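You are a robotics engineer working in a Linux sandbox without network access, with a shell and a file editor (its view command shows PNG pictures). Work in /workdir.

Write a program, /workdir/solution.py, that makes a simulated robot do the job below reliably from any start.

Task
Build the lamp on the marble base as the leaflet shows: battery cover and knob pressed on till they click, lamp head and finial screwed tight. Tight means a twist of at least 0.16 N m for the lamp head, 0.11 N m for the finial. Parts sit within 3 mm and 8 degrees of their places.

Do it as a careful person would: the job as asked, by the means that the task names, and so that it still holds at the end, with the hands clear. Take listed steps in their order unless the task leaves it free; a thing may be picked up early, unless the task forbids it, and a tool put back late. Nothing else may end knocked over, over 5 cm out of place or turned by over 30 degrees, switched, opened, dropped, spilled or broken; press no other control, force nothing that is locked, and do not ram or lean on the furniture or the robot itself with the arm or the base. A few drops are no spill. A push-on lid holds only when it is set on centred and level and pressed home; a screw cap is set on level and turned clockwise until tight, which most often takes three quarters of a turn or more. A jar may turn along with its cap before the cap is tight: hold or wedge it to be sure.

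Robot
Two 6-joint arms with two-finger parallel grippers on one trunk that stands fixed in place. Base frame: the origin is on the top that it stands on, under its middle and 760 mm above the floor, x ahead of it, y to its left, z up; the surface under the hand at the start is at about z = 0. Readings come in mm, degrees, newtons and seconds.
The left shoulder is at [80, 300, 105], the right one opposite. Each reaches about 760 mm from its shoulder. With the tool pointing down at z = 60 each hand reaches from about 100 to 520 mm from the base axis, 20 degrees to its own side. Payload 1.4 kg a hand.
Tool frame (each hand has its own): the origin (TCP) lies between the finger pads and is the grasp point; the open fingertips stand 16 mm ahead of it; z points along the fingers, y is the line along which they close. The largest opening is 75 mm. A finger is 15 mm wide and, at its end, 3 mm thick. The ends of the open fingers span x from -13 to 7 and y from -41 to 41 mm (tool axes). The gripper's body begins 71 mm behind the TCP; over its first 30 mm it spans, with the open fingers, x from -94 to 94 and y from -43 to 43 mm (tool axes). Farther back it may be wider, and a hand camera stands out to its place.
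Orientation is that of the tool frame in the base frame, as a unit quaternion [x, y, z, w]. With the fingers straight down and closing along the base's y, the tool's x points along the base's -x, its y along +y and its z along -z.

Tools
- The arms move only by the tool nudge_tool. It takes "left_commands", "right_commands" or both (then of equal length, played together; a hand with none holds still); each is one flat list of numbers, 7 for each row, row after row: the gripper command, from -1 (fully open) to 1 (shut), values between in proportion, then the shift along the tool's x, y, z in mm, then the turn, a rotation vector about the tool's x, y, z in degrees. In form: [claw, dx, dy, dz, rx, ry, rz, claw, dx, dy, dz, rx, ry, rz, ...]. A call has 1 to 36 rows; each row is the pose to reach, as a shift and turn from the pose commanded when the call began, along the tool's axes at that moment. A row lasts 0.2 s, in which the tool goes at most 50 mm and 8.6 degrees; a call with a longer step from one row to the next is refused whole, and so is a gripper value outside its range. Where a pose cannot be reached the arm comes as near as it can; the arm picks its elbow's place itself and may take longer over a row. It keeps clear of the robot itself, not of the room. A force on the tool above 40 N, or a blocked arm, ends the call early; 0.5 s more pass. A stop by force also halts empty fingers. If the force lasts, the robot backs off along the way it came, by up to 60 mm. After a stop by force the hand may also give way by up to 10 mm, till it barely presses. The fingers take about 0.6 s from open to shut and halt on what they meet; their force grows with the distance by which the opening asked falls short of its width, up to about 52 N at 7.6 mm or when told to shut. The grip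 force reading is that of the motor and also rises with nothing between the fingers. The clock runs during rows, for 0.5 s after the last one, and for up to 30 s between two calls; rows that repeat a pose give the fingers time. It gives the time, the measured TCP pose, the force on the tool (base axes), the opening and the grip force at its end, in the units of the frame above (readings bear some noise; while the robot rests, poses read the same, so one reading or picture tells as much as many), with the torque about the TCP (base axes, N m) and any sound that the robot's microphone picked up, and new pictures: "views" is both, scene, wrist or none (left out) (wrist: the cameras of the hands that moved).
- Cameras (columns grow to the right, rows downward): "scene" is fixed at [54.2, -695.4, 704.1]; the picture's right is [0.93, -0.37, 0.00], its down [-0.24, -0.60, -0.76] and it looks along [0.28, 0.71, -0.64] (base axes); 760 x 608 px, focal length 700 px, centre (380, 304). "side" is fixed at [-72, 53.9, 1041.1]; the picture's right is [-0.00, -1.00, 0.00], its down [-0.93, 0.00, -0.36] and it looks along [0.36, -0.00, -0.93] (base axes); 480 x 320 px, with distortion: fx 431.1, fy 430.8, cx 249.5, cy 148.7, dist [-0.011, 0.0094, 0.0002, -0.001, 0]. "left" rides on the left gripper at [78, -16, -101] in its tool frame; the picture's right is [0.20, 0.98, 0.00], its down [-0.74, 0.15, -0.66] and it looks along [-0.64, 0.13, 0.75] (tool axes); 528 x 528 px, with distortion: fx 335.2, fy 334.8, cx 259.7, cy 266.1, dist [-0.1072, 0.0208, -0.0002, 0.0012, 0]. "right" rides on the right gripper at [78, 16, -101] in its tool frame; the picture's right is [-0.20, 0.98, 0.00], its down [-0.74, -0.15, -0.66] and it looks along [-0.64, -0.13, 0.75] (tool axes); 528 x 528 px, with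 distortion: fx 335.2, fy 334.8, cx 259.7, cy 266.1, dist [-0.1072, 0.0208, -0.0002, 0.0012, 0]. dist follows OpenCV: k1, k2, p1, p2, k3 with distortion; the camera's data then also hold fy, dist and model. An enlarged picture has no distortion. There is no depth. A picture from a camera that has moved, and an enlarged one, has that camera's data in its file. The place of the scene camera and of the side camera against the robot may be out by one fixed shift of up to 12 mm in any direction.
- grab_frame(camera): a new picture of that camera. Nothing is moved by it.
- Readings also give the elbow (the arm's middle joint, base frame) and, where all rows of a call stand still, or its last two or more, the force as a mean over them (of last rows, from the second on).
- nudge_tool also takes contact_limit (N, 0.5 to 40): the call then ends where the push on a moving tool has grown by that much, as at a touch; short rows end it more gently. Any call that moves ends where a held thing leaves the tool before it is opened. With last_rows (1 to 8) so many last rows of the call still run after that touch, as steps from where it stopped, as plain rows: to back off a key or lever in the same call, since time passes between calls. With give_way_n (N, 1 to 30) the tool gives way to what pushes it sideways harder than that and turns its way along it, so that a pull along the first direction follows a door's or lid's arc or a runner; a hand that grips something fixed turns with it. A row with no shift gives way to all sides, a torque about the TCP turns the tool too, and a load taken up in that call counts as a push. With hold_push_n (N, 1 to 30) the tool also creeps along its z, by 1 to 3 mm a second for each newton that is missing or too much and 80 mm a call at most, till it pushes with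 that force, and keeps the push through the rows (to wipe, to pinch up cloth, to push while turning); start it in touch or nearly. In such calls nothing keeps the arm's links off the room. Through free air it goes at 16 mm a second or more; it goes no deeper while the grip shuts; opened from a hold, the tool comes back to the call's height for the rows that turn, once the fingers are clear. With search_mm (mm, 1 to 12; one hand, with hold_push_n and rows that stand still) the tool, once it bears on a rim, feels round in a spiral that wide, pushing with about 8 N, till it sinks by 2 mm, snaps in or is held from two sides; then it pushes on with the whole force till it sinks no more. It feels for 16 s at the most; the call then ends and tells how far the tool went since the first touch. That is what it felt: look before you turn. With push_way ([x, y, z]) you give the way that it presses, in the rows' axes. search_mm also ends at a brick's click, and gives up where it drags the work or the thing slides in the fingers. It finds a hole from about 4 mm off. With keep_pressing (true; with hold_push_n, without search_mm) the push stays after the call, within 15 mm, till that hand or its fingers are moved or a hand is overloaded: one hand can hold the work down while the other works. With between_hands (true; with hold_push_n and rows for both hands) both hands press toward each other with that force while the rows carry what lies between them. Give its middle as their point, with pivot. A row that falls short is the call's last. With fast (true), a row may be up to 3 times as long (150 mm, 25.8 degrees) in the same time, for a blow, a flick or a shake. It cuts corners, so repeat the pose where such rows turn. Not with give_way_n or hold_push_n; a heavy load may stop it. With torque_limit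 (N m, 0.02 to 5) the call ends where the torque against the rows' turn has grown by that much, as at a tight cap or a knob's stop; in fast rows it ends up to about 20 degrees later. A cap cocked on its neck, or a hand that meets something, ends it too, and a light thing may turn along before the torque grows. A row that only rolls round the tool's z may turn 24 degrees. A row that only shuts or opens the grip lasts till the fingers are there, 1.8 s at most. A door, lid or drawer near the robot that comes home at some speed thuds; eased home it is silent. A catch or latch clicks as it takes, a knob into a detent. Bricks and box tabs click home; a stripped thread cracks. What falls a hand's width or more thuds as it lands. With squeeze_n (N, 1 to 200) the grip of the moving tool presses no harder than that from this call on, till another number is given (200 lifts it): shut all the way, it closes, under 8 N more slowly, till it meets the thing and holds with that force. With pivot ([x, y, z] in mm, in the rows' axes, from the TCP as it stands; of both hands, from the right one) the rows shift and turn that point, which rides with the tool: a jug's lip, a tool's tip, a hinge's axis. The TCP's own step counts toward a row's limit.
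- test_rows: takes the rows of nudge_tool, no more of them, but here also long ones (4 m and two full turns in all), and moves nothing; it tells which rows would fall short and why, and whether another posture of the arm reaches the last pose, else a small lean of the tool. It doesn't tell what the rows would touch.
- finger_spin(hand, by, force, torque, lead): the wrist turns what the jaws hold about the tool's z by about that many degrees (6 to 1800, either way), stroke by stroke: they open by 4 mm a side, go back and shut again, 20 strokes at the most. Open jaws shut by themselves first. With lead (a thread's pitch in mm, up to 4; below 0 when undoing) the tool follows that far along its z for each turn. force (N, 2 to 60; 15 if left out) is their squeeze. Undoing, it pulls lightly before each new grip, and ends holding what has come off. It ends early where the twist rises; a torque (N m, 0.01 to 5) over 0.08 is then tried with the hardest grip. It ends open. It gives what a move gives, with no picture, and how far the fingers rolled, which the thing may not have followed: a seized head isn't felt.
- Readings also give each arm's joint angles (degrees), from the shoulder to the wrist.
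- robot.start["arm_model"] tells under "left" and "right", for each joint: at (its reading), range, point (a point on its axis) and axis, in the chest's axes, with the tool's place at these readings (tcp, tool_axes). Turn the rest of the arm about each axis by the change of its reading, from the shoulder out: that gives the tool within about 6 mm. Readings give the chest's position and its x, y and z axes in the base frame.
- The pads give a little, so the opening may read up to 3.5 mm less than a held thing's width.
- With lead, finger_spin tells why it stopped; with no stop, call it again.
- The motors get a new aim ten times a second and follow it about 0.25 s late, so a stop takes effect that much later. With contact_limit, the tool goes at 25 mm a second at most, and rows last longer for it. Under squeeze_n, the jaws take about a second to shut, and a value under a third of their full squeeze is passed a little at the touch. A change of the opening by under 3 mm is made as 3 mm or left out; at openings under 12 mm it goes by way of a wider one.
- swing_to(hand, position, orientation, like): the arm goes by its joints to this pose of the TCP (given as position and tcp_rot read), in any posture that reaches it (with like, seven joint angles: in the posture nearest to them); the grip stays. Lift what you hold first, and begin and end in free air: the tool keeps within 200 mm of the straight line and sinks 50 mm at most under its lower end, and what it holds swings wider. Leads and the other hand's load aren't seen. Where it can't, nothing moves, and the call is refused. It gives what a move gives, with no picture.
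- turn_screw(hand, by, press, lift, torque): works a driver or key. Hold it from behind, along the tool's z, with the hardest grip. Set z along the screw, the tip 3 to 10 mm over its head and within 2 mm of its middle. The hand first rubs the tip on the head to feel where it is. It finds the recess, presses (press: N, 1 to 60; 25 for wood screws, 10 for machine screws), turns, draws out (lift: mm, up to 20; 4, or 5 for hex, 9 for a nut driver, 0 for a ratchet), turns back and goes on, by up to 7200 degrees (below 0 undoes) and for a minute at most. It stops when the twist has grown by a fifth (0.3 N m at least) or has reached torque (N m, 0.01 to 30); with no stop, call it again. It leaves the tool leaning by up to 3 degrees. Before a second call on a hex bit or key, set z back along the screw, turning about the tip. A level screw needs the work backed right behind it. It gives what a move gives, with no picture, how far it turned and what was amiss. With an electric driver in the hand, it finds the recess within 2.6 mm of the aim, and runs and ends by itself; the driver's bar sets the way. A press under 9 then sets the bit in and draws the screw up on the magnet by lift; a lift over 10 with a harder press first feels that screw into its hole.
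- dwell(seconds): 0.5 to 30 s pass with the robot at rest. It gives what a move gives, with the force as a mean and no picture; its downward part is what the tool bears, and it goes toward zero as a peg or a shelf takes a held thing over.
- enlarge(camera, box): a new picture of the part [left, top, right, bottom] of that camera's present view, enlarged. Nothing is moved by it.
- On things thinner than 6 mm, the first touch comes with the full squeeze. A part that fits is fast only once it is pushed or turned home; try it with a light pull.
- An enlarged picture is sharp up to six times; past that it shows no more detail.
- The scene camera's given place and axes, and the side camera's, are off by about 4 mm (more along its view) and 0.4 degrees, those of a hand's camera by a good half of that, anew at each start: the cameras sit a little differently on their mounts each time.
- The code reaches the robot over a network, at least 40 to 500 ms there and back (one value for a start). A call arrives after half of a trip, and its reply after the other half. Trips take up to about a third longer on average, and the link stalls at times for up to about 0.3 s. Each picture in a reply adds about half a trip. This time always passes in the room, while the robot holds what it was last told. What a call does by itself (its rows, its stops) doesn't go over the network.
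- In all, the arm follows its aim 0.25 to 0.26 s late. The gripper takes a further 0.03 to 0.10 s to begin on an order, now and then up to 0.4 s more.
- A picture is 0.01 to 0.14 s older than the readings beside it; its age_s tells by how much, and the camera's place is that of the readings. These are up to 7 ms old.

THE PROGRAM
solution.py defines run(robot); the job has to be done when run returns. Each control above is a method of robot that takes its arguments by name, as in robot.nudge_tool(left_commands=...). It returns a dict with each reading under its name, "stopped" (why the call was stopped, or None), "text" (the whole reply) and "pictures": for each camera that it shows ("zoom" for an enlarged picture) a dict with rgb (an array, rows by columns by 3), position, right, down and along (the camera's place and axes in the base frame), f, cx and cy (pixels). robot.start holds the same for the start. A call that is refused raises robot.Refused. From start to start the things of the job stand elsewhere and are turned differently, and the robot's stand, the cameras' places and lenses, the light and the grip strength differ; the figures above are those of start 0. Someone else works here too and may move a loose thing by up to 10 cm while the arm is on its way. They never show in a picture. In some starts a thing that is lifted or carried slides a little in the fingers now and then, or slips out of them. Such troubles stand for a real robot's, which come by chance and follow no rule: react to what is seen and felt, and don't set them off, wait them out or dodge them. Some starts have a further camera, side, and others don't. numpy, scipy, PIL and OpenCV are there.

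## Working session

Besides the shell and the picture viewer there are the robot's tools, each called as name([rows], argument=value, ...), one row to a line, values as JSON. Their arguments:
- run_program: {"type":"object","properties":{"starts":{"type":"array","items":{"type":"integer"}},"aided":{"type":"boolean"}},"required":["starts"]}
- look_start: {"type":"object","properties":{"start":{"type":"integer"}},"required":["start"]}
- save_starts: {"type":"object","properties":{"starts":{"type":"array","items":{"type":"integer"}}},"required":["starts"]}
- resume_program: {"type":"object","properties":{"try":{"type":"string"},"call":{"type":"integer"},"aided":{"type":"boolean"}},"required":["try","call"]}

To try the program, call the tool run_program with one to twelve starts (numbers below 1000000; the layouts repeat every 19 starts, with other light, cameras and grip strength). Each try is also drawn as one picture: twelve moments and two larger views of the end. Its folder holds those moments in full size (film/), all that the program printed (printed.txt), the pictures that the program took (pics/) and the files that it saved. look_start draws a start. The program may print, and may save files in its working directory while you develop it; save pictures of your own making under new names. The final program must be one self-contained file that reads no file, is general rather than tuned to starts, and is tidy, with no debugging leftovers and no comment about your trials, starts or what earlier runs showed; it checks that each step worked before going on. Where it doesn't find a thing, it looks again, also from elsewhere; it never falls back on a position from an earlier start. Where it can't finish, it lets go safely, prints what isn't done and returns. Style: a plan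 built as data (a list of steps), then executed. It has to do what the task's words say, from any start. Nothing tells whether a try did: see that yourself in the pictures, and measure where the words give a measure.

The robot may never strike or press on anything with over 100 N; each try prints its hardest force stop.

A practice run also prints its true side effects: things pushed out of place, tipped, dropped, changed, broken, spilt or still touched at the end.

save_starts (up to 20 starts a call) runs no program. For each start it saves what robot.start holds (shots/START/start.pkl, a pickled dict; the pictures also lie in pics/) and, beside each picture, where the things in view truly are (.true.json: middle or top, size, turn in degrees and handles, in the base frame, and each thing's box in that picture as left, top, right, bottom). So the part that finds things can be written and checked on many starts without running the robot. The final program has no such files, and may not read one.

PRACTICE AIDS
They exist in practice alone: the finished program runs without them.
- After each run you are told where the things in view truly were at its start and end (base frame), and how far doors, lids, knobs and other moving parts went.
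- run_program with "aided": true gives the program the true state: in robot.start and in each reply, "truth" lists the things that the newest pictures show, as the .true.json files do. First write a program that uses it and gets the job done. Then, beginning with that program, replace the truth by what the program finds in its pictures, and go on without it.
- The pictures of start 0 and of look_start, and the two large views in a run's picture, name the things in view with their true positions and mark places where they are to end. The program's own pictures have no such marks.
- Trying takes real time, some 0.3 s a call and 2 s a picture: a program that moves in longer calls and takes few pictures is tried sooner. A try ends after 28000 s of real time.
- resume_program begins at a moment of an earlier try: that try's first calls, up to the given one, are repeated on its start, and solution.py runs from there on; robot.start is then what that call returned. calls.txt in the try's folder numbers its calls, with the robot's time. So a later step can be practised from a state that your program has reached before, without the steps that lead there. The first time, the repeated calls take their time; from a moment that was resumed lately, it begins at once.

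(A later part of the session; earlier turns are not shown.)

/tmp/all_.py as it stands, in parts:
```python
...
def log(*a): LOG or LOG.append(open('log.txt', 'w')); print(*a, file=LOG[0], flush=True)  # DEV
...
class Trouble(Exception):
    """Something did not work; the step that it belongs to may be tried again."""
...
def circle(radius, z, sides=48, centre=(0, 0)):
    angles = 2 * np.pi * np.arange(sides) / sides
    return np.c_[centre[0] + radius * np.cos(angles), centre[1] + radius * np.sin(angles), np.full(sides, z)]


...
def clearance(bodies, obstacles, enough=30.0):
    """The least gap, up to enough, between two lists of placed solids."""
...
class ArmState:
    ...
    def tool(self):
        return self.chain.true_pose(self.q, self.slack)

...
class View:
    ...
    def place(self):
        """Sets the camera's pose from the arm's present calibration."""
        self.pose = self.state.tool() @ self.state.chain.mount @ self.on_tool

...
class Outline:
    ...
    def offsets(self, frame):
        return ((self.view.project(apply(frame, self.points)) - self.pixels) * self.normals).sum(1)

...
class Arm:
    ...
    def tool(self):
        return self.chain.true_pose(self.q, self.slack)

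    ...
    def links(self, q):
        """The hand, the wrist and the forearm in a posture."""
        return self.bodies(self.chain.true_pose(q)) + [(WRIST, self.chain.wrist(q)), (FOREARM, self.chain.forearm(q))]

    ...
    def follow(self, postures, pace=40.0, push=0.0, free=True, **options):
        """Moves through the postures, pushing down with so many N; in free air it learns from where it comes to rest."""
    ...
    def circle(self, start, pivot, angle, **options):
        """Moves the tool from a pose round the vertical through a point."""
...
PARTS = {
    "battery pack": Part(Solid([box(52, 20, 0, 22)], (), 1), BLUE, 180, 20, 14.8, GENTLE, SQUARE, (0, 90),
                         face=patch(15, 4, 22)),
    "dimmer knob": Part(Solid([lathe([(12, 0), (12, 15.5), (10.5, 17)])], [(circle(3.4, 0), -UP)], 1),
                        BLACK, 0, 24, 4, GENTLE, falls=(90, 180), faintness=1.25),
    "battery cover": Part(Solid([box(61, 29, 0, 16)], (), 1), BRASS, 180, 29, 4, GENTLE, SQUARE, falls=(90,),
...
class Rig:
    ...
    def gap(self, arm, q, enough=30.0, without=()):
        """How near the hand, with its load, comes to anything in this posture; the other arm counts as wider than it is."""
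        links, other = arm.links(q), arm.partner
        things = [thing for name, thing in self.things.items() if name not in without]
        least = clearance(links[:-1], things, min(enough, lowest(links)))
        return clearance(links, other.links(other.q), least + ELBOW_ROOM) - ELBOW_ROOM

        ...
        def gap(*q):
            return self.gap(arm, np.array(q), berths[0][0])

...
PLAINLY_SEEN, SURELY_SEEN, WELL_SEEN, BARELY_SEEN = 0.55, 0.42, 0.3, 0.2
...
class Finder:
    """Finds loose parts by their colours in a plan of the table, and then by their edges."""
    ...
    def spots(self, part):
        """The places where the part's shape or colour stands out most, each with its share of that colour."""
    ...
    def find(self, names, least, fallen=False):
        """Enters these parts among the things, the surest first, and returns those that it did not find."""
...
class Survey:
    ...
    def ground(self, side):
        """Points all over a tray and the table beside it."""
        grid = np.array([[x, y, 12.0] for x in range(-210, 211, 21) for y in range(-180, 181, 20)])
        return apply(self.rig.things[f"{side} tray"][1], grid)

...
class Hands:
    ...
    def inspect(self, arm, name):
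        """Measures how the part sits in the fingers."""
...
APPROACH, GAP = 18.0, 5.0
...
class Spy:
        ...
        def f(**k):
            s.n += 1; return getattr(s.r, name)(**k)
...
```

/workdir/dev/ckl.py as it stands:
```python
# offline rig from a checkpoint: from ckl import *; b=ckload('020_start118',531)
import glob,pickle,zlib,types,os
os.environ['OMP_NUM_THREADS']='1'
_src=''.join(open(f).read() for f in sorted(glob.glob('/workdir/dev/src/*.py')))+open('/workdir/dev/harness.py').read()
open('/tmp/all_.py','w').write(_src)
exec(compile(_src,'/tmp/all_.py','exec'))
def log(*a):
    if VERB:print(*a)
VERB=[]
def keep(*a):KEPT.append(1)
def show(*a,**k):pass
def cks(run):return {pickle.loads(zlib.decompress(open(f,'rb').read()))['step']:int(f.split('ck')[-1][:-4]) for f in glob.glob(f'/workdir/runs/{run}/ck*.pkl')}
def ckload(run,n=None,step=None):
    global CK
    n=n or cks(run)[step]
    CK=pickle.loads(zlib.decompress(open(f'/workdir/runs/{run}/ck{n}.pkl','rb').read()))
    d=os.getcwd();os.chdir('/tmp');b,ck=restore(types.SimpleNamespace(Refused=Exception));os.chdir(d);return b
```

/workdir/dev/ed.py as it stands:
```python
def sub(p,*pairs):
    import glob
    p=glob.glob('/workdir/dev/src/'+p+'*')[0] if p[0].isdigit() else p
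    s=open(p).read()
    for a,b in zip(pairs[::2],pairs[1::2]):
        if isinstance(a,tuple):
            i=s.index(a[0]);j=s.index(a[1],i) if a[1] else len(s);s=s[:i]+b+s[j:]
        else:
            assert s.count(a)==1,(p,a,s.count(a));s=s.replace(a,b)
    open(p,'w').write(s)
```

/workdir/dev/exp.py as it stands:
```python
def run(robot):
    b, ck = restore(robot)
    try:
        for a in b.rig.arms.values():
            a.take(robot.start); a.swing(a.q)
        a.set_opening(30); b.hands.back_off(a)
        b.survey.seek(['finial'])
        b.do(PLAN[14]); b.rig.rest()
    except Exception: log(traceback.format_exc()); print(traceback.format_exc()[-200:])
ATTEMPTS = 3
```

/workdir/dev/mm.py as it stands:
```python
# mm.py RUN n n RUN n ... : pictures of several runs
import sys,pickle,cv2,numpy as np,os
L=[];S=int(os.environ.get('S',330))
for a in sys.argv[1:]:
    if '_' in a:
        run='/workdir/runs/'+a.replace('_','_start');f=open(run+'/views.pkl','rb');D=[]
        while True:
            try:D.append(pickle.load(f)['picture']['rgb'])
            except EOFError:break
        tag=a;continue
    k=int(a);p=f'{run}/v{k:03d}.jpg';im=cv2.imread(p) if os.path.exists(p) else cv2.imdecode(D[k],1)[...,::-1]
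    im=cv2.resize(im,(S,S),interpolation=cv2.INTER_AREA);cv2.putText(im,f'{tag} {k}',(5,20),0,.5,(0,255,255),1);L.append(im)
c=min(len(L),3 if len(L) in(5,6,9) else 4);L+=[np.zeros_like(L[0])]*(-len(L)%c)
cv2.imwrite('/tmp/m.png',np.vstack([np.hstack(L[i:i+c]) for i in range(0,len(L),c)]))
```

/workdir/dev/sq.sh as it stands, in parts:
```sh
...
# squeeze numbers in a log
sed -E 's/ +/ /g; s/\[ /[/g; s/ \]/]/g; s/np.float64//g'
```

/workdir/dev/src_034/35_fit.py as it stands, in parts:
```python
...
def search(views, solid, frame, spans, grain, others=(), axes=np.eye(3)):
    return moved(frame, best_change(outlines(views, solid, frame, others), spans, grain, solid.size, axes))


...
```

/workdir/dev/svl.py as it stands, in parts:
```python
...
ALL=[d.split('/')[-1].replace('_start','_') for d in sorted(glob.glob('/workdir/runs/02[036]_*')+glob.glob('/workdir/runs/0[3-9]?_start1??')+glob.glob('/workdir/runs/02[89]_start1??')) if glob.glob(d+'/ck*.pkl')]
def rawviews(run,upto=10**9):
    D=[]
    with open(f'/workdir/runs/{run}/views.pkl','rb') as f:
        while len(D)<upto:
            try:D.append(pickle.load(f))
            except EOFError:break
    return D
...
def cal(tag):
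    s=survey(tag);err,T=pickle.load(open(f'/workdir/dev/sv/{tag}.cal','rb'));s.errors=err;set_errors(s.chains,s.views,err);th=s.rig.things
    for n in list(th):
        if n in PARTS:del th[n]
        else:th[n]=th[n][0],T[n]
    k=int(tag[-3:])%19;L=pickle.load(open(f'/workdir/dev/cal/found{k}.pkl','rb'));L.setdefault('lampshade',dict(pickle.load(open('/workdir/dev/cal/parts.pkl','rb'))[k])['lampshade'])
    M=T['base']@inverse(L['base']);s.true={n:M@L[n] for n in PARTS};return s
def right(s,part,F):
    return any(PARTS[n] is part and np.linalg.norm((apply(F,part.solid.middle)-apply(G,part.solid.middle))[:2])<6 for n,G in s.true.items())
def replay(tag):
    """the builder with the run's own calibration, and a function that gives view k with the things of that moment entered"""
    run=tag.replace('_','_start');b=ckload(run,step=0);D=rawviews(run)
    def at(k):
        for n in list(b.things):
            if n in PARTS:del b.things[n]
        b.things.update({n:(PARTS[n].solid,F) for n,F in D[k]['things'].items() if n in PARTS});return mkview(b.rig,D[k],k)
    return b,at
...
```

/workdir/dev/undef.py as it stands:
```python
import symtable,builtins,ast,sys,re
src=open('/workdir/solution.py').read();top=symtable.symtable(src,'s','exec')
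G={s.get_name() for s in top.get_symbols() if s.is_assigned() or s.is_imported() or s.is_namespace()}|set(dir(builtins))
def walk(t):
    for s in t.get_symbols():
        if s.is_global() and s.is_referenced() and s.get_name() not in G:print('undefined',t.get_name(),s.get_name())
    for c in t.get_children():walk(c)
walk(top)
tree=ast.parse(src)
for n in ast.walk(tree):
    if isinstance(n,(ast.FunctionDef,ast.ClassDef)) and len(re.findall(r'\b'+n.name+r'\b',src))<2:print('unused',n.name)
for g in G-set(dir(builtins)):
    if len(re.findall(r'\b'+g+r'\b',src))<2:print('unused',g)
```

```bash
cd /workdir/runs; F='^ +(send|follow|tap|settle|review|fingers|swing|weight|landed)|^cover'; awk '/^STEP lampshade/{p=1} /inspect lampshade/{p=0} p' 034_start192/log.txt | grep -vE "$F" | sed -E 's/np.float64//g; s/array//g; s/ +/ /g'| cut -c1-150 | tr '\n' '|' | sed 's/| picture/ p/g' | tr '|' '\n'; grep "found lampshade" 034_start192/log.txt
```

```text
STEP lampshade
 way -9.850972819262637 ('left', 62, (-5.1)) relay -inf [] p 216 left p 217 left
 locate lampshade [-1.22 0.16 -4.91] [ 0. 0. -0.04] support 0.04 0.49
TROUBLE the lampshade is not where it was [' tool = self.locate(arm, name, 7) @ hold.grip', ' File "solution.py", line 1805, in locate'] p 218 left p 219 left p 220 left
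 level [((0.08), ([334., 291., 48.]), 1)]
 propped 0.13 [341. 286. 85.] 48 p 221 right p 222 right p 223 right
 level [((0.08), ([335., 289., 48.]), 1)]
 propped 0.14 [343. 286. 87.] 48 p 224 left p 225 left p 226 left p 227 left p 228 left p 229 left p 230 left p 231 left p 232 left
 level [((0.11), ([319., 311., 48.]), 1)]
 propped 0.14 [317. 323. 58.] 11 p 233 right p 234 right p 235 right p 236 right p 237 right p 238 right p 239 right p 240 right p 241 right
 level [((0.11), ([319., 311., 48.]), 1)]
 propped 0.14 [317. 323. 58.] 11
 level [((0.11), ([319., 311., 48.]), 1)]
 propped 0.14 [317. 323. 58.] 11
TROUBLE the lampshade is not in sight [' self.attempt(step)', ' File "solution.py", line 2277, in attempt'] p 242 left p 243 left p 244 left
 level [((0.22), ([320., 328., 48.]), 0)]
 propped 0.23 [332. 334. 73.] 90 p 245 right p 246 right p 247 right
 level [((0.63), ([391., 332., 49.]), 0)]
 marks 0.71 0.37
 found lampshade [390.74 332.04 5.9 ] 4 0 0.63
 way -9.918173751493615 ('left', 62, (-3.9)) relay -inf [] p 248 left p 249 left
 locate lampshade [ 0.66 0.54 -0.72] [-0. -0. -0.51] support 0.57 0.27 p 250 left
 locate lampshade [ 0.86 -0.39 0.08] [-0. -0. -0.02] support 0.75 0.52 p 251 left
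  found lampshade [429.99 309.84   5.74] 4 0 0.56
  found lampshade [390.74 332.04   5.9 ] 4 0 0.63
```

```bash
cd /workdir/dev; S=250 python3 mm.py 034_192 218 219 220 221 222 223 226 242; cat > t93.py <<'EOF'
from svl import *
b,at=replay('034_192');P=PARTS['lampshade']
for ks in(range(218,221),range(218,224),range(218,233),range(242,245),range(242,248)):
    V=[at(k) for k in ks];f=Finder(b.things,V);print([(p[:2].round().tolist(),round(float(s),2)) for p,s in f.spots(P)])
EOF
python3 t93.py; cd ../runs; awk '/^STEP diffuser/{p=1} /HALT/{if(p)exit} p' 034_start196/log.txt | grep -vE "^ +(tap|review)" | sed -E 's/np.float64//g; s/array//g; s/ +/ /g'| cut -c1-170 | tail -27
```

```text
[([343.0, 319.0], 0.16)]
[([343.0, 316.0], 0.18)]
[([346.0, 307.0], 0.29)]
[([337.0, 328.0], 0.17)]
[([340.0, 325.0], 0.2)]
 follow short [-0.23 0.58 0.94 -0.53 -0.14 -0.19] ways [-1. 1. -1. -1. -1. -1.] weight 0.0
 watch [ 21.48 6.9 52.18 81.35 60.27 -35.54] [-110.28 -249.71 164.36] shows 126.5421409174423
 send right 17 1567.1 [ 355.01 -116.09 339.16] lag [ 0.52 1.02 -1.43 1.05 -1.05 -1.13] F [-2.5, -0.4, -2.7] 53.0 
 follow short [0.29 0.16 0.42 0.37 0.23 0.13] ways [ 1. 1. -1. 1. -1. -1.] weight 0.0
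 picture 209 right
 picture 210 left
 cameras [-0.03 -0.37 -1.25] [-0.39 -0.23 1.14] [(0.34), (0.34)]
 cameras [ 0.61 -0.39 -1.34] [-0.04 -0.5 0.75] [(0.33), (0.33)]
 sight [-4.45 0.15 -0.05] [-2.12 -2.94 -0.03] support [0.24 0.06] off [ -4.32 2.16 261.5 ] lean 3.8 [209, 210]
 lamp seen 0.62
 send left 6 1571.0 [397.4 28.46 259.51] lag [-0.2 1.57 0.32 1.15 -0.28 -0.03] F [-1.3, 1.5, 2.0] 35.9 
 follow short [-0. 0.53 -0.37 -1.98 -0. -0. ] ways [ 0. 1. 1. -1. 0. 0.] weight 0.0
 settle miss [-3.28 4.5 -6.91 1.19 1.86 0.09]
 send left 4 1572.6 [397.26 28.58 259.37] lag [-0.02 0.07 1.34 1.9 0.48 -0. ] F [-0.1, -0.1, 2.8] 35.9 
 settle miss [-3.12 4.36 -6.76 1.16 1.82 0.09]
 send left 4 1574.1 [397.24 28.6 259.35] lag [0.01 0.01 1.45 2.02 0.47 0. ] F [1.1, -0.7, 3.0] 35.9 
 settle miss [-3.1 4.35 -6.74 1.15 1.82 0.09]
 send left 4 1575.5 [397.09 28.9 258.48] lag [-0.05 0.26 1.05 2.53 0.35 0. ] F [-0.3, -0.9, 3.0] 35.9 
 settle miss [-2.99 4.06 -5.88 1.18 1.9 0.06]
 settle miss [ -3.11 3.92 -15.88 1.18 1.9 0.06]
 send left 4 1577.0 [397.17 28.85 257.72] lag [-0.12 0.64 2.11 2.26 0.3 -0. ] F [0.8, -1.5, 6.6] 35.9 
 settle miss [ -3.19 3.97 -15.11 1.19 1.91 0.06]
 send left 4 1578.4 [396.76 29.16 257.56] lag [-0.2 1. 1.66 2.84 0.1 -0.1 ] F [0.5, -0.6, 6.0] 35.9 
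 settle miss [ -2.93 3.73 -14.97 1.33 2.23 -0.04]
 send left 4 1579.9 [397.14 29.34 256.53] lag [-0.02 1.63 2.24 2.5 0.09 0.1 ] F [-1.5, 1.2, 7.6] 35.9 
 settle miss [ -3.33 3.49 -13.93 1.2 2.28 -0.16]
 send left 9 1582.3 [394.28 29.82 251.91] lag [-0.4 2.27 2.61 1.07 -0.62 0.02] F [-3.2, 2.7, 9.0] 35.9 
```

View /tmp/m.png

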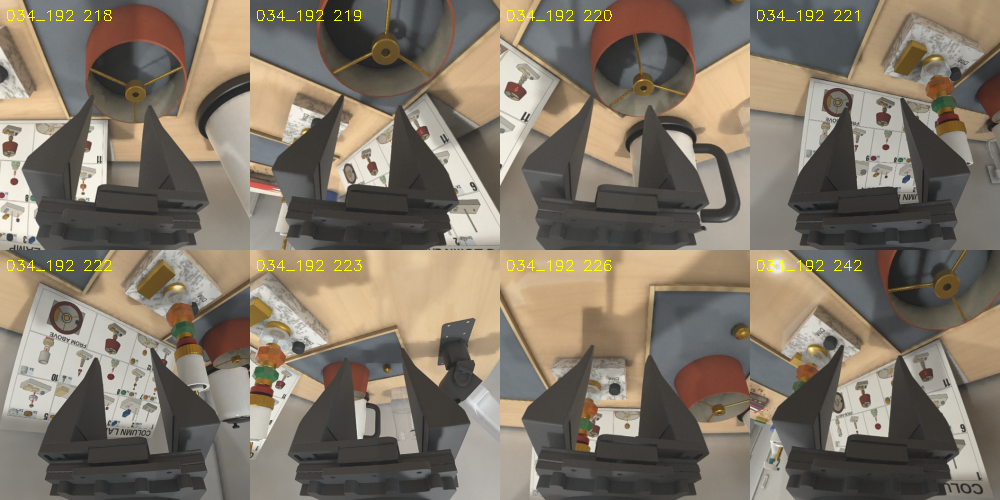

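```bash
cd /workdir/dev; S=330 python3 mm.py 034_196 208 209 210; grep -h "  sight " ../runs/03[24]_*/log.txt | python3 -c "
import sys,re,numpy as np
A=np.array([sorted(map(float,re.search(r'support \[([^]]*)\]',l)[1].split()))[::-1][:2] for l in sys.stdin]);print(len(A));print(np.sort(A[:,0])[:30]);print(A[np.argsort(A.sum(1))[:16]].tolist())"; awk '/^TROUBLE the left arm did not/{n++} n==2' ../runs/034_start196/log.txt | grep -vE "^ +(tap|review|send|follow|settle|picture|cameras)" | sed -E 's/np.float64//g; s/array//g; s/ +/ /g'| cut -c1-150 | head -10; sed -n '/^def relate/,$p' src/35_fit.py | tail -18
```

```text
1496
[0.24 0.32 0.35 0.36 0.36 0.37 0.38 0.39 0.39 0.39 0.41 0.41 0.41 0.42
 0.42 0.42 0.42 0.42 0.42 0.43 0.43 0.43 0.43 0.43 0.43 0.43 0.43 0.43
 0.44 0.44]
[[0.24, 0.06], [0.36, 0.0], [0.37, 0.0], [0.38, 0.0], [0.39, 0.0], [0.39, 0.0], [0.39, 0.0], [0.41, 0.0], [0.42, 0.0], [0.42, 0.0], [0.42, 0.0], [0.43, 0.0], [0.43, 0.0], [0.43, 0.0], [0.43, 0.0], [0.43, 0.0]]
TROUBLE the left arm did not arrive [' self.halt("did not arrive")', ' File "solution.py", line 746, in halt']
 fingers left 1601.2 36.1 17.7 [228.71 186.82 51.56] 
 weight diffuser tube 0.09
 fingers left 1610.4 51.3 0.0 [218.24 181.7 27.97] 
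cover left [0.63 1. 1.59 2.61]
 level [((0.81), ([221., 183., 27.]), 0), ((0.69), ([221., 183., 27.]), 0), ((0.37), ([388., 87., 51.]), 90), ((0.35), ([386., 104., 51.]), 90), ((0.3
 found diffuser tube [221. 183.18 5.94] 0 0 0.81
 way -11.8193604100866 ('left', 46, (-6.8)) relay -inf []
 locate diffuser tube [0.15 0.7 1.04] [ 0. 0. -0.] support 0.71 0.41
 landed 24 -5.5
            return np.concatenate([edges.misses(frame) for edges in own] + [edges.misses(edges.frame) for edges in rest])

        if not own:
            raise Trouble("a thing is not in the picture")
        nearness = [np.exp(-np.linalg.norm(apply(edges.frame, edges.points) - focus, axis=1) / 50) for edges in rest]
        worth = np.concatenate([edges.strength for edges in own] + [edges.strength * near for edges, near in zip(rest, nearness)])
        values = refine(misses, spreads, [10 * reach], values, 50 * worth)
        values = refine(misses, spreads, [reach, reach / 3, reach / 4], values, 0.1 * worth)
        starts = [moved(guess, along @ values[:6])] * len(views)
    log('    cameras', *values[6:].reshape(-1, 6)[:, :3], [round(sum(e.strength.sum() for e in rest if e.view is v) / (1 + sum(e.lengths.sum() for e in rest if e.view is v)), 2) for v in views])  # DEV
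    return starts[0]


def support(views, solid, frame, grain, others=()):
    """The share of the solid's outline that the pictures show as clear edges."""
    shown = outlines(views, solid, frame, others)
    agreeing = sum(edges.scan(grain, grain).votes(np.zeros((1, 6)))[0] for edges in shown)
    return agreeing / (sum(edges.lengths.sum() for edges in shown) + 10)
```

View /tmp/m.png

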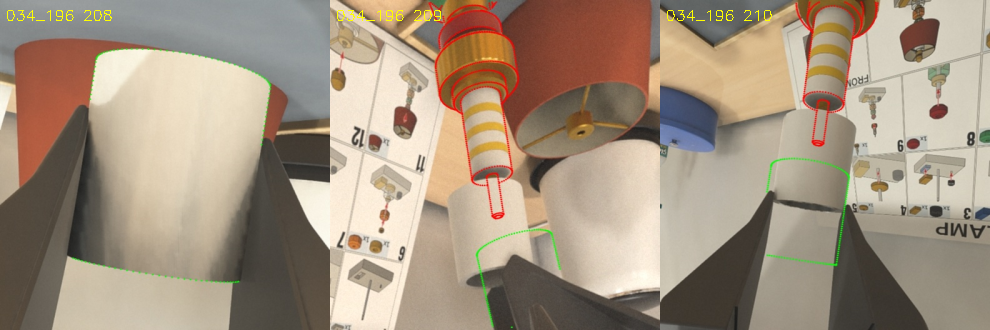

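```bash
cd /workdir/dev; grep -h "  sight " ../runs/02[68]_*/log.txt | python3 -c "
import sys,re,numpy as np
A=np.array([max(map(float,re.search(r'support \[([^]]*)\]',l)[1].split())) for l in sys.stdin]);print(len(A),np.sort(A)[:16])"
grep -B3 "HALT.*did not arrive" ../runs/032_start178/log.txt | sed -E 's/ +/ /g' | cut -c1-170; grep -nE "\b(220[5-9])\.[0-9]" ../runs/034_start197/calls.txt | cut -c1-400; sed -n 1,68p src/20_chain.py
```

```text
1604 [0.08 0.08 0.11 0.15 0.18 0.2  0.23 0.24 0.24 0.25 0.25 0.25 0.25 0.26
 0.26 0.26]
 weight column foot 1.43
 fingers right 553.6 51.1 0.1 [383.17 53.9 92.07] 
 send right 8 556.0 [349.8 18.27 112.26] lag [ 0.85 -4.15 5.79 -4.28 0.62 1.29] F [2.9, 2.2, 0.4] 51.1 
 HALT right 556.0 [349.8 18.27 112.26] F [2.9, 2.2, 0.4] 51.1 did not arrive
901:901 2206.2 s nudge_tool
902:902 2208.7 s nudge_tool
903:903 2209.6 s swing_to


# ---------------------------------------------------------------- kinematics

JOINTS = [0, 1, 3, 4, 5, 6]
USUAL_BACKLASH = np.array([0.16, 0.05, 0.04, 0.05, 0.11, 0.07])
USUAL_SAG = np.array([0.0, 0.0, 0.6, 0.0, 0.7, 0.0])
HAND_MASS_CENTRE = np.array([-50.0, 0.0, -115.0])
LEVER = 150.0


class Chain:
    """An arm's kinematics, with the errors between its readings and its true pose."""

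    def __init__(self, model, chest):
        self.at = np.array(model["at"], float)[JOINTS]
        self.limits = np.array(model["range"], float)[JOINTS]
        self.points = apply(chest, np.array(model["point"])[JOINTS])
        self.axes = unit(np.array(model["axis"], float)[JOINTS]) @ chest[:3, :3].T
        self.tool = chest @ pose(model["tcp"], Rotation.from_matrix(np.array(model["tool_axes"]).T).as_matrix())
        self.offsets = np.zeros(6)
        self.sag, self.backlash = USUAL_SAG, USUAL_BACKLASH
        self.stand = self.mount = np.eye(4)

    def frames(self, q):
        """The tool's pose, and a point and the axis of every joint."""
        rotation, shift, points, axes = np.eye(3), np.zeros(3), [], []
        for point, axis, angle in zip(self.points, self.axes, q - self.at):
            points.append(rotation @ point + shift)
            axes.append(rotation @ axis)
            rotation = rotation @ turn(axis * angle)
            shift = points[-1] - rotation @ point
        return pose(shift, rotation) @ self.tool, np.array(points), np.array(axes)

    def read_pose(self, q):
        return self.frames(q)[0]

    def jacobian(self, q, point=None):
        """The shift of a point on the tool and the tool's turn for one degree of each joint."""
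        tool, points, axes = self.frames(q)
        point = tool[:3, 3] if point is None else point
        return np.vstack([np.radians(np.cross(axes, point - points)).T, axes.T])

    def loads(self, q):
        """The lever, in units of 100 mm, of the weight that each joint bears."""
        tool, points, axes = self.frames(q)
        reaches = apply(tool, HAND_MASS_CENTRE) - points
        reaches[1] += (points[2] - points[1]) / 2
        return (reaches[:, 0] * axes[:, 1] - reaches[:, 1] * axes[:, 0]) / 100

    def wrist(self, q):
        """The pose of the wrist, which is the one that the tool would have with the last two joints straight."""
        return self.stand @ self.read_pose(np.r_[(q + self.offsets)[:4], 90, 0])

    def forearm(self, q):
        """The pose of the forearm, with its x from the elbow to the wrist."""
        _, points, axes = self.frames(q + self.offsets)
        along = unit(points[3] - points[2])
        return self.stand @ pose(points[2], np.c_[along, axes[2], np.cross(along, axes[2])])

    def error(self, q):
        """The true joint angles less the read ones: fixed offsets, and the sag under the hand's weight."""
        return self.offsets + self.sag * self.loads(q)

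    def true_pose(self, q, slack=0.0):
        """The tool's true pose; the slack, from -1 to 1, is where each joint stands in its backlash."""
        return self.stand @ self.read_pose(q + self.error(q) - slack * self.backlash)
```

```bash
cd /workdir/dev; cat > t94.py <<'EOF'
from svl import *
import re
for tag in('034_197','032_178'):
    run=tag.replace('_','_start');L=open(f'/workdir/runs/{run}/log.txt').read().splitlines();D=rawviews(run);b,at=replay(tag)
    for i,l in enumerate(L):
        if 'HALT' in l and 'did not arrive' in l:
            side=l.split()[1];nxt=[(j-i,x) for j,x in enumerate(L) if j>i and x.startswith('  picture')][0];k=int(nxt[1].split()[1]);a=b.rig.arms[side]
            for s,x in b.rig.arms.items():x.q=D[k]['states'][s][0]
            at(k);print(tag,side,nxt,a.q,'other',a.partner.q,a.tool()[:3,3],'gap',round(b.rig.gap(a,a.q),1),'arms',round(clearance(a.links(a.q),a.partner.links(a.partner.q),300)))
print(a.chain.limits.T)
EOF
python3 t94.py; for r in ../runs/02[68]_*; do awk -v r=${r: -12} '/^STEP/{s=$0} /  sight /{match($0,/support \[[^]]*\]/);x=substr($0,RSTART+9,RLENGTH-10);n=split(x,a," ");m=0;for(i=1;i<=n;i++)if(a[i]+0>m)m=a[i]+0; if(m<0.31&&m>=0.2)print r,s,m}' $r/log.txt; done | awk '{k=$1" "$3" "$4; v[k]=v[k]" "$NF} END{for(k in v)print k,v[k]}'
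```

```text
034_197 left (4, '  picture 252 right') [ 20.11  17.81  48.79  81.88  47.7  -59.5 ] other [ 10.12 -34.98  99.9   65.08  90.18  -0.1 ] [401.16 103.27 293.92] gap 30.0 arms 226
034_197 left (4, '  picture 257 right') [ 16.15  17.72  55.73  82.12  42.32 -70.6 ] other [ 10.2  -34.97  99.9   65.08  90.2   -0.1 ] [406.7  117.94 269.09] gap 14.9 arms 247
032_178 right (4, '  picture 86 right') [45.69 14.93 93.91 40.8  91.61  4.  ] other [  5.87  -7.13  67.96  81.29  53.31 -42.5 ] [348.98  19.58 112.32] gap 29.1 arms 92
[[-148.  -88.    2.  -88.    2. -118.]
 [ 173.  118.  175.   88.  178.  118.]]
028_start176 finial 0.23  0.23
028_start176 finial 0.24  0.24
026_start163 amber block  0.29 0.26 0.26 0.28 0.25 0.2 0.25 0.26 0.25
028_start176 finial 0.25  0.25
028_start176 finial 0.29  0.29 0.29
026_start156 battery cover  0.24
028_start176 finial 0.3  0.3
028_start187 clear block  0.3
```

```bash
cd /workdir/dev; cat > t95.py <<'EOF'
from svl import *
for r in sorted(glob.glob('/workdir/runs/034_*')):
    run=r.split('/')[-1];b=ckload(run,step=0);D=rawviews(run);o=run[-3:]
    for s,a in b.rig.arms.items():
        Q=np.array([d['states'][s][0] for d in D[2:]]);k=Q[:,3].argmax();o+=f' | {s} off {a.chain.offsets[3]:.1f} max {Q[k,3:].round(1)}'
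    print(o)
EOF
python3 t95.py; grep -m3 -o "stopped in row.*" ../runs/034_start197/printed.txt; grep -h "send left" ../runs/034_start197/log.txt | python3 -c "
import sys,re
for l in sys.stdin:
    g=list(map(float,re.search(r'lag \[([^]]*)\]',l)[1].split()))
    if g[3]>3:print(re.sub(' +',' ',l)[:130].strip())"
```

```text
188 | left off -0.1 max [ 85.5  50.1 -47.6] | right off 0.5 max [ 83.6  86.6 -61.3]
189 | left off 1.0 max [83.  93.3 28. ] | right off 4.0 max [ 83.6 134.4  55.1]
190 | left off -0.3 max [ 87.2  51.2 -51.3] | right off 2.7 max [81.6 90.8 23.5]
191 | left off 1.0 max [ 85.8  48.5 -79.7] | right off 4.7 max [83.3 87.  53.3]
192 | left off -1.2 max [ 84.7  43.7 -62.2] | right off -1.2 max [83.3 89.5 -8.9]
193 | left off 1.0 max [ 85.9  42.9 -59.1] | right off -0.8 max [83.7 98.3 59.7]
194 | left off 0.9 max [82.6 93.2 26. ] | right off 0.4 max [ 86.5 137.4  62.4]
195 | left off -0.4 max [83.4 89.3 16.3] | right off -2.5 max [ 85.1 131.4  49.4]
196 | left off 3.3 max [ 85.1  43.3 -58. ] | right off 2.0 max [ 82.8  74.5 -73.2]
197 | left off 4.4 max [ 82.3  49.1 -81.8] | right off -1.3 max [83.6 91.4 51. ]
198 | left off 6.3 max [83.4 95.1 16.3] | right off -0.7 max [ 84.3 128.3  48.7]
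199 | left off 2.9 max [ 86.4  46.  -63.3] | right off 0.5 max [ 83.6  72.3 -60.7]
send left 9 2208.7 [399.39 104.03 294.05] lag [-0.4 0.79 -0.89 5.63 -0.99 -0.4 ] F [-3.9, -0.4, -3.8] 35.8
send left 8 2333.8 [404.34 118.47 268.81] lag [-0.49 0.82 -0.77 5.29 -1.06 -0.34] F [-4.4, -1.4, -4.2] 36.7
```

```bash
cd /workdir/dev; cat > p_.py <<'EOF'
from ed import sub
sub('58',
'''        """The places where the part's shape or colour stands out most, each with its share of that colour."""''',
'''        """The places where the part's shape or colour stands out most, each with its share of that colour.

        A wide part shows its colour on its near wall, so its middle may lie anywhere around such a place."""''',
'''        return [(self.ground[peak], share.flat[peak]) for peak in found]''',
'''        around = circle(0.6 * part.solid.radius, 0, 6) if part.solid.radius > 50 else []
        return [(self.ground[peak] + offset, share.flat[peak]) for peak in found for offset in (0, *around)]''')
sub('70',
'''        arm.follow(max(ways, key=room), 25)
''','''        try:
            arm.follow(max(ways, key=room), 25)
        except Stopped:
            if self.rig.gap(arm, arm.q) < CLEAR_GAP:
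                raise
''',
"HOVER = 40.0\n","HOVER, CLEAR_GAP = 40.0, 8.0\n")
sub('80',"if self.rig.gap(arm, arm.q) < 8:","if self.rig.gap(arm, arm.q) < CLEAR_GAP:",
'''            raise Trouble(f"the {step.name} is not in the fingers as it should be")
''','''            raise Trouble(f"the {step.name} is not in the fingers as it should be")
        if sure < WELL_SEEN and seen[2, 3] > step.gates[0] + 2 * GAP:
            self.hands.inspect(arm, step.name)
''')
EOF
python3 p_.py; cat > t93.py <<'EOF'
from svl import *
VERB.append(1)
b,at=replay('034_192');P=PARTS['lampshade']
for ks in(range(218,221),range(242,245)):
    V=[at(k) for k in ks];t=time.time();f=Finder(b.things,V);f.find(['lampshade'],.42,True);print(time.time()-t)
for tag,ks in(('033_180',range(144,147)),('033_180',range(151,154))):
    b,at=replay(tag);V=[at(k) for k in ks];Finder(b.things,V).find(['lampshade'],.42,True)
b,at=replay('034_196');v=at(210);a=b.rig.arms['left'];a.q,a.slack,a.opening=v.d['states']['left'];a.load=PARTS['diffuser tube'].solid,v.d['held']['left']
b.rig.look_closely=lambda *x:v
try:b.hands.inspect(a,'diffuser tube')
except Trouble as t:print(t)
EOF
(python3 t93.py > a.txt 2>&1 & python3 - > b.txt 2>&1 <<'EOF'
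from svl import *
for tag in [t for t in ALL if os.path.exists(f'/workdir/dev/sv/{t}.cal')][::2]:
    s=cal(tag);t=time.time();f=Finder(s.rig.things,s.views);m=f.find(['lampshade'],.42);print(tag,m or right(s,PARTS['lampshade'],s.rig.things['lampshade'][1]),round(max(x[0] for x in f.seen),2),round(time.time()-t),end='; ',flush=True)
EOF
wait); sed -E 's/np.float64//g; s/array//g; s/ +/ /g' a.txt | cut -c1-150; cat b.txt
```

```text
 level [((0.58), ([391., 332., 49.]), 0), ((0.58), ([391., 332., 49.]), 0), ((0.16), ([320., 327., 48.]), 0), ((0.06), ([339., 388., 48.]), 1), ((0.08
 marks 0.78 0.32
 found lampshade [391.04 332.19 5.96] 4 0 0.58
22.558204650878906
 level [((0.6), ([390., 332., 49.]), 0), ((0.6), ([390., 332., 49.]), 0), ((0.1), ([367., 292., 48.]), 0), ((0.1), ([367., 292., 48.]), 0), ((0.22), (
 marks 0.75 0.28
 found lampshade [390.09 332.12 6.14] 5 0 0.6
13.237096071243286
 level [((0.68), ([397., 345., 49.]), 0), ((0.68), ([397., 345., 49.]), 0), ((0.68), ([397., 345., 49.]), 0), ((0.68), ([397., 345., 49.]), 0), ((0.68
 marks 0.77 0.31
 found lampshade [396.6 345.22 5.77] 10 0 0.68
 level [((0.56), ([403., 323., 49.]), 3), ((0.53), ([403., 322., 49.]), 3), ((0.53), ([403., 322., 49.]), 3), ((0.1), ([385., 299., 48.]), 0), ((0.07)
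 marks 0.64 0.3
 found lampshade [403.77 320.38 6.17] 13 3 0.56
 inspect diffuser tube [-0.39 -1.16 0.31] [-0.04 0.26 0.04] held y -1.43 support 0.06
the diffuser tube is not in the fingers as it should be
020_114 True 0.72 24; 020_116 True 0.72 24; 020_118 True 0.71 26; 020_130 False 0.75 28; 023_139 True 0.72 27; 023_142 True 0.62 23; 023_144 True 0.72 27; 023_146 True 0.7 30; 023_148 True 0.73 31; 023_151 True 0.73 34; 026_153 True 0.69 24; 026_155 True 0.69 29; 026_157 True 0.73 29; 026_160 True 0.72 30; 026_164 True 0.75 30; 026_169 True 0.71 27; 
```

```bash
cd /workdir/dev; python3 undef.py; python3 build.py final; rm -rf src_035; cp -r src src_035; cp ../solution.py final_035.py; cd ..; grep -nE "DEV|log\(|show\(|keep\(|pickle|traceback|time\.|open\(|\.number|truth|imwrite|rig\.errors|self\.seen|\b(run|start|trial|try|layout) ?[0-9]" solution.py; echo ---; grep -n "#" solution.py | cut -c1-170; echo ---; grep -n "print(" solution.py; awk 'length>135' solution.py | wc -l; python3 -m pyflakes solution.py 2>&1 | head -3; python3 - <<'EOF'
import ast,builtins,collections,re
s=open('solution.py').read();t=ast.parse(s)
st={n.attr for n in ast.walk(t) if isinstance(n,ast.Attribute) and isinstance(n.ctx,ast.Store)};ld={n.attr for n in ast.walk(t) if isinstance(n,ast.Attribute) and isinstance(n.ctx,ast.Load)}
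print('attrs never read',st-ld)
w=collections.Counter(re.findall(r'\w+',s))
print('once',[n.name for n in ast.walk(t) if isinstance(n,(ast.FunctionDef,ast.ClassDef)) and w[n.name]<2],[n.id for n in ast.walk(t) if isinstance(n,ast.Name) and w[n.id]<2 and not hasattr(builtins,n.id)])
for f in ast.walk(t):
    if isinstance(f,ast.FunctionDef):
        used={n.id for n in ast.walk(f) if isinstance(n,ast.Name) and isinstance(n.ctx,ast.Load)}
        u=[a.arg for a in f.args.args if a.arg not in used]+[n.id for n in ast.walk(f) if isinstance(n,ast.Name) and isinstance(n.ctx,ast.Store) and n.id not in used and n.id!='_']
        if u:print(f.name,u)
EOF
sed -n 1,22p solution.py; tail -20 solution.py
```

```text
undefined restore CK
unused restore
unused __len__
unused __getattr__
unused restore
unused base64
2358 lines
408:        blur = 0.8 * 1.4 ** max(0, round(np.log(blur / 0.8) / np.log(1.4)))
419:    return np.log(rgb.astype(np.float32) + 25) @ TONES
1537:            self.errors = self.rig.errors = values[:len(self.errors)]
---
36:# ---------------------------------------------------------------- geometry
106:# ---------------------------------------------------------------- solid models
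210:# ---------------------------------------------------------------- kinematics
312:# ---------------------------------------------------------------- the hand's shape
349:# ---------------------------------------------------------------- pictures
427:# ---------------------------------------------------------------- fitting
591:# ---------------------------------------------------------------- calibration
593:# For each arm: its joint offsets, camera mount, stand, sag and backlash, as they usually are and as they spread.
660:# ---------------------------------------------------------------- moving an arm
670:SLOWNESS = np.array([0.0, 0.0, 0.0, 0.5, 0.5, 0.5])     # in rows: how much later than the others a joint follows
887:# ---------------------------------------------------------------- the things on the table
901:# Room that the hands keep out of: behind the base, where the leaflet leans, and past the trays.
915:# ---------------------------------------------------------------- the parts
926:# Colours, as the middle and the spread of the three tones.
943:    period: float               # the turn about its axis after which it is the same again; 0 if it is round
944:    width: float                # between the fingers
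945:    tips: float                 # the height of the fingertips over its foot
946:    tilts: tuple                # of the grips, the best one first
947:    headings: object = ALL_ROUND    # of the grips, in its own frame
948:    leans: tuple = (0,)         # the turns about its x at which it comes to rest
949:    falls: tuple = ()           # further ones, after a fall
950:    weight: float = 0.4         # in N
951:    squeeze: float = 26.0       # the grip, in N, that it is carried with
952:    faintness: float = 1.0      # how much less than other parts it stands out in pictures
953:    marks: Solid = None         # what tells how it is turned, where its outline does not
954:    face: np.ndarray = None     # points on the one side of a box that is not plain
1067:# ---------------------------------------------------------------- both arms among the things
1071:# The gaps that a way keeps, the best first: in full, and as they grow for each mm from an end that has less.
1073:# Changes of the first four joints that raise the hand, or draw it in or aside from under something.
1224:# ---------------------------------------------------------------- finding the parts
1443:# ---------------------------------------------------------------- the survey
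1445:# Poses of the left hand (the right one's are their mirror images) that are above anything in the middle of the table:
1446:# place, heading, tilt and roll.
1685:# ---------------------------------------------------------------- taking and setting down
1689:# The kinds of grip, the best first: the fingers' play, whether it is raised over a rim, whether it is awkward, its cost.
1692:# How far a hand may rise and draw back from a part: as a rule, and where none of that is free.
1703:    play: float = PLAY          # how much wider the fingers open for it
1705:    origin: np.ndarray = None   # the pose that the part was taken from
1878:# ---------------------------------------------------------------- building the lamp
1885:# Twists in N m: the noise of a reading, what tells a seated part from a running one, and what would turn the base.
1894:    guide: str          # the thing that it goes onto or into
1895:    gates: tuple        # the heights of its foot at which it has to be lined up with the guide
1897:    mouth: float = 0.0  # the height, over its foot, of the hole that the guide enters
1898:    tight: float = 0.0  # the twist, in N m, that a screwed part must bear
1899:    squeeze: float = 0.0    # the grip, in N, under which the fingers slip on it at a twist safely over that
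---
2318:                print(f"{step.name}: {trouble}")
2352:        print("The lamp is built.")
2354:        print(f"Giving up: {trouble}. Not fitted: {', '.join(step.name for step in PLAN if step.name not in builder.built)}.")
2358:        print(f"The hands stay where they are: {trouble}.")
2
python3.13: No module named pyflakes
attrs never read set()
once ['__len__'] []
lifted ['self']
close ['self']
bring ['self']
push ['self']
is_fast ['self']
twist ['self']
"""Builds the column lamp of the leaflet on its marble base.

Lengths are in mm and angles in degrees. A pose is a 4 x 4 matrix in the base frame.
"""
import contextlib
import copy
import functools
import itertools
from dataclasses import dataclass

import cv2
import numpy as np
from scipy.optimize import linear_sum_assignment
from scipy.spatial import ConvexHull
from scipy.spatial.transform import Rotation

UP = np.array([0.0, 0.0, 1.0])


class Trouble(Exception):
    """Something did not work; the step that it belongs to may be tried again."""

    Step("diffuser tube", (0, 0, 178), "lamp head", (STUD_TOP, 223, 183)),
    Step("lampshade", (0, 0, 150.5), "lamp head", (STUD_TOP, 171.5), mouth=73),
    Step("finial", (0, 0, 237.3), "lamp head", (STUD_TOP,), "screw", tight=0.11, squeeze=26),
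]


def run(robot):
    rig = Rig(robot)
    builder = Builder(rig, Survey(rig))
    try:
        builder.survey.run()
        for step in PLAN:
            builder.do(step)
        print("The lamp is built.")
    except Trouble as trouble:
        print(f"Giving up: {trouble}. Not fitted: {', '.join(step.name for step in PLAN if step.name not in builder.built)}.")
    try:
        rig.rest()
    except Trouble as trouble:
        print(f"The hands stay where they are: {trouble}.")
```

```bash
cd /workdir/dev; grep -n "rig.errors" -r src/; cat build.py; wc -l ../solution.py
```

```text
src/60_survey.py:100:            self.errors = self.rig.errors = values[:len(self.errors)]
import glob,sys,re,base64,zlib,pickle
"""python3 dev/build.py [final | exp.py [checkpoint.pkl]]; without a checkpoint the 19 stored surveys are embedded"""
src=''.join(open(f).read() for f in sorted(glob.glob('/workdir/dev/src/*.py')))
arg=sys.argv[1] if len(sys.argv)>1 else ''
if arg=='final':
    src=''.join(l for l in src.splitlines(True) if not l.rstrip().endswith('# DEV'))
elif arg=='full':
    src+='\n\n'+open('/workdir/dev/harness.py').read()
elif arg:
    src+='\n\n'+open('/workdir/dev/harness.py').read()+open('/workdir/dev/'+arg).read()
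    if len(sys.argv)>2:raw=open(sys.argv[2],'rb').read();c=pickle.loads(zlib.decompress(raw));print('calls',c['calls'],'step',c['step'])
    else:
        L=[];ld=lambda f:pickle.load(open(f,'rb'))
        for k in range(19):
            st=ld('/workdir/runs/'+('009' if k in(0,2,13) else '010' if k<10 else '011')+f'_start{k}/start.pkl');T=ld(f'/workdir/dev/cal/found{k}.pkl')
            T.setdefault('lampshade',dict(ld('/workdir/dev/cal/parts.pkl')[k])['lampshade'])
            L.append(dict(key=st['left_position']+st['right_position'],errors=ld(f'/workdir/dev/cal/{k}.pkl')[0],things=T,step=0,layout=k))
        raw=zlib.compress(pickle.dumps(L))
    src+='\nCK = pickle.loads(zlib.decompress(base64.b64decode(%r)))\n'%base64.b64encode(raw).decode()
compile(src,'solution.py','exec');open('/workdir/solution.py','w').write(src);print(len(src.splitlines()),'lines')
2358 ../solution.py
```

```bash
cd /workdir/dev; sed -n 88,112p src/60_survey.py; grep -n "errors" src/55_rig.py src/70_hands.py harness.py | head -30
```

```text
            def misses(values):
                set_errors(self.chains, self.views, values[:len(self.errors)])
                result = [ray_misses(self.views, rows)[0].ravel()]
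                for k, (x, y, yaw) in enumerate(values[len(self.errors):].reshape(-1, 3)):
                    self.rig.things[names[k]] = solids[k], moved(starts[k], np.array([x, y, 0, 0, 0, yaw]))
                    result += [each.misses(self.rig.things[names[k]][1]) for each in edges[k]]
                return np.concatenate(result)

            worth = 0.1 * np.concatenate([np.ones(3 * len(rows))] + [0.2 * each.strength for own in edges for each in own])
            values = refine(misses, np.r_[np.tile(ERROR_SPREADS, 2), np.tile([20, 20, 3], len(names))],
                            [2 * reach, reach, reach / 3], np.r_[self.errors, np.zeros(3 * len(names))], worth)
            self.errors = self.rig.errors = values[:len(self.errors)]
        m = misses(values); log('level', np.median(np.abs(m[:3 * len(rows)])), np.median(np.abs(m[3 * len(rows):][worth[3 * len(rows):] > .01])), [(self.rig.things[n][1][:2, 3], heading_of(self.rig.things[n][1][:3, 0])) for n in names], '\n', self.errors.reshape(2, -1))  # DEV

    def fence(self):
        things = self.rig.things
        things["behind base"] = BEHIND_BASE, things["base"][1]
        for side in SIDES:
            things[f"past {side} tray"] = PAST_TRAY[side], things[f"{side} tray"][1]

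    def ground(self, side):
        """Points all over a tray and the table beside it."""
        grid = np.array([[x, y, 12.0] for x in range(-210, 211, 21) for y in range(-180, 181, 20)])
        return apply(self.rig.things[f"{side} tray"][1], grid)
harness.py:14:    open(f'ck{n}.pkl', 'wb').write(zlib.compress(pickle.dumps(dict(start=start, errors=rig.errors, things={n: f for n, (_, f) in rig.things.items()}, step=step, calls=n, more=more, built=b.built, layout=b.layout,
harness.py:23:    s = Survey(rig); b = Builder(rig, s); rig.errors = s.errors = ck['errors']; b.layout = ck['layout']
harness.py:25:    set_errors(s.chains, [], rig.errors)
```

```bash
cd /workdir/dev; cat > p_.py <<'EOF'
from ed import sub
sub('60', """            self.errors = self.rig.errors = values[:len(self.errors)]
""", """            self.errors = values[:len(self.errors)]
            self.rig.errors = self.errors  # DEV
""")
EOF
python3 p_.py; python3 undef.py; python3 build.py final; cp ../solution.py final_035.py; rm -rf src_035; cp -r src src_035; grep -n "rig.errors\|DEV\|open(\|pickle\|log(" ../solution.py | head; python3 -c "
import importlib.util as u
s=u.spec_from_file_location('s','/workdir/solution.py');m=u.module_from_spec(s);s.loader.exec_module(m);print(m.run)"; python3 -m pyflakes ../solution.py 2>&1 | head
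```

```text
unused __len__
2358 lines
408:        blur = 0.8 * 1.4 ** max(0, round(np.log(blur / 0.8) / np.log(1.4)))
419:    return np.log(rgb.astype(np.float32) + 25) @ TONES
<function run at 0x7f71b6f53380>
python3.13: No module named pyflakes
```

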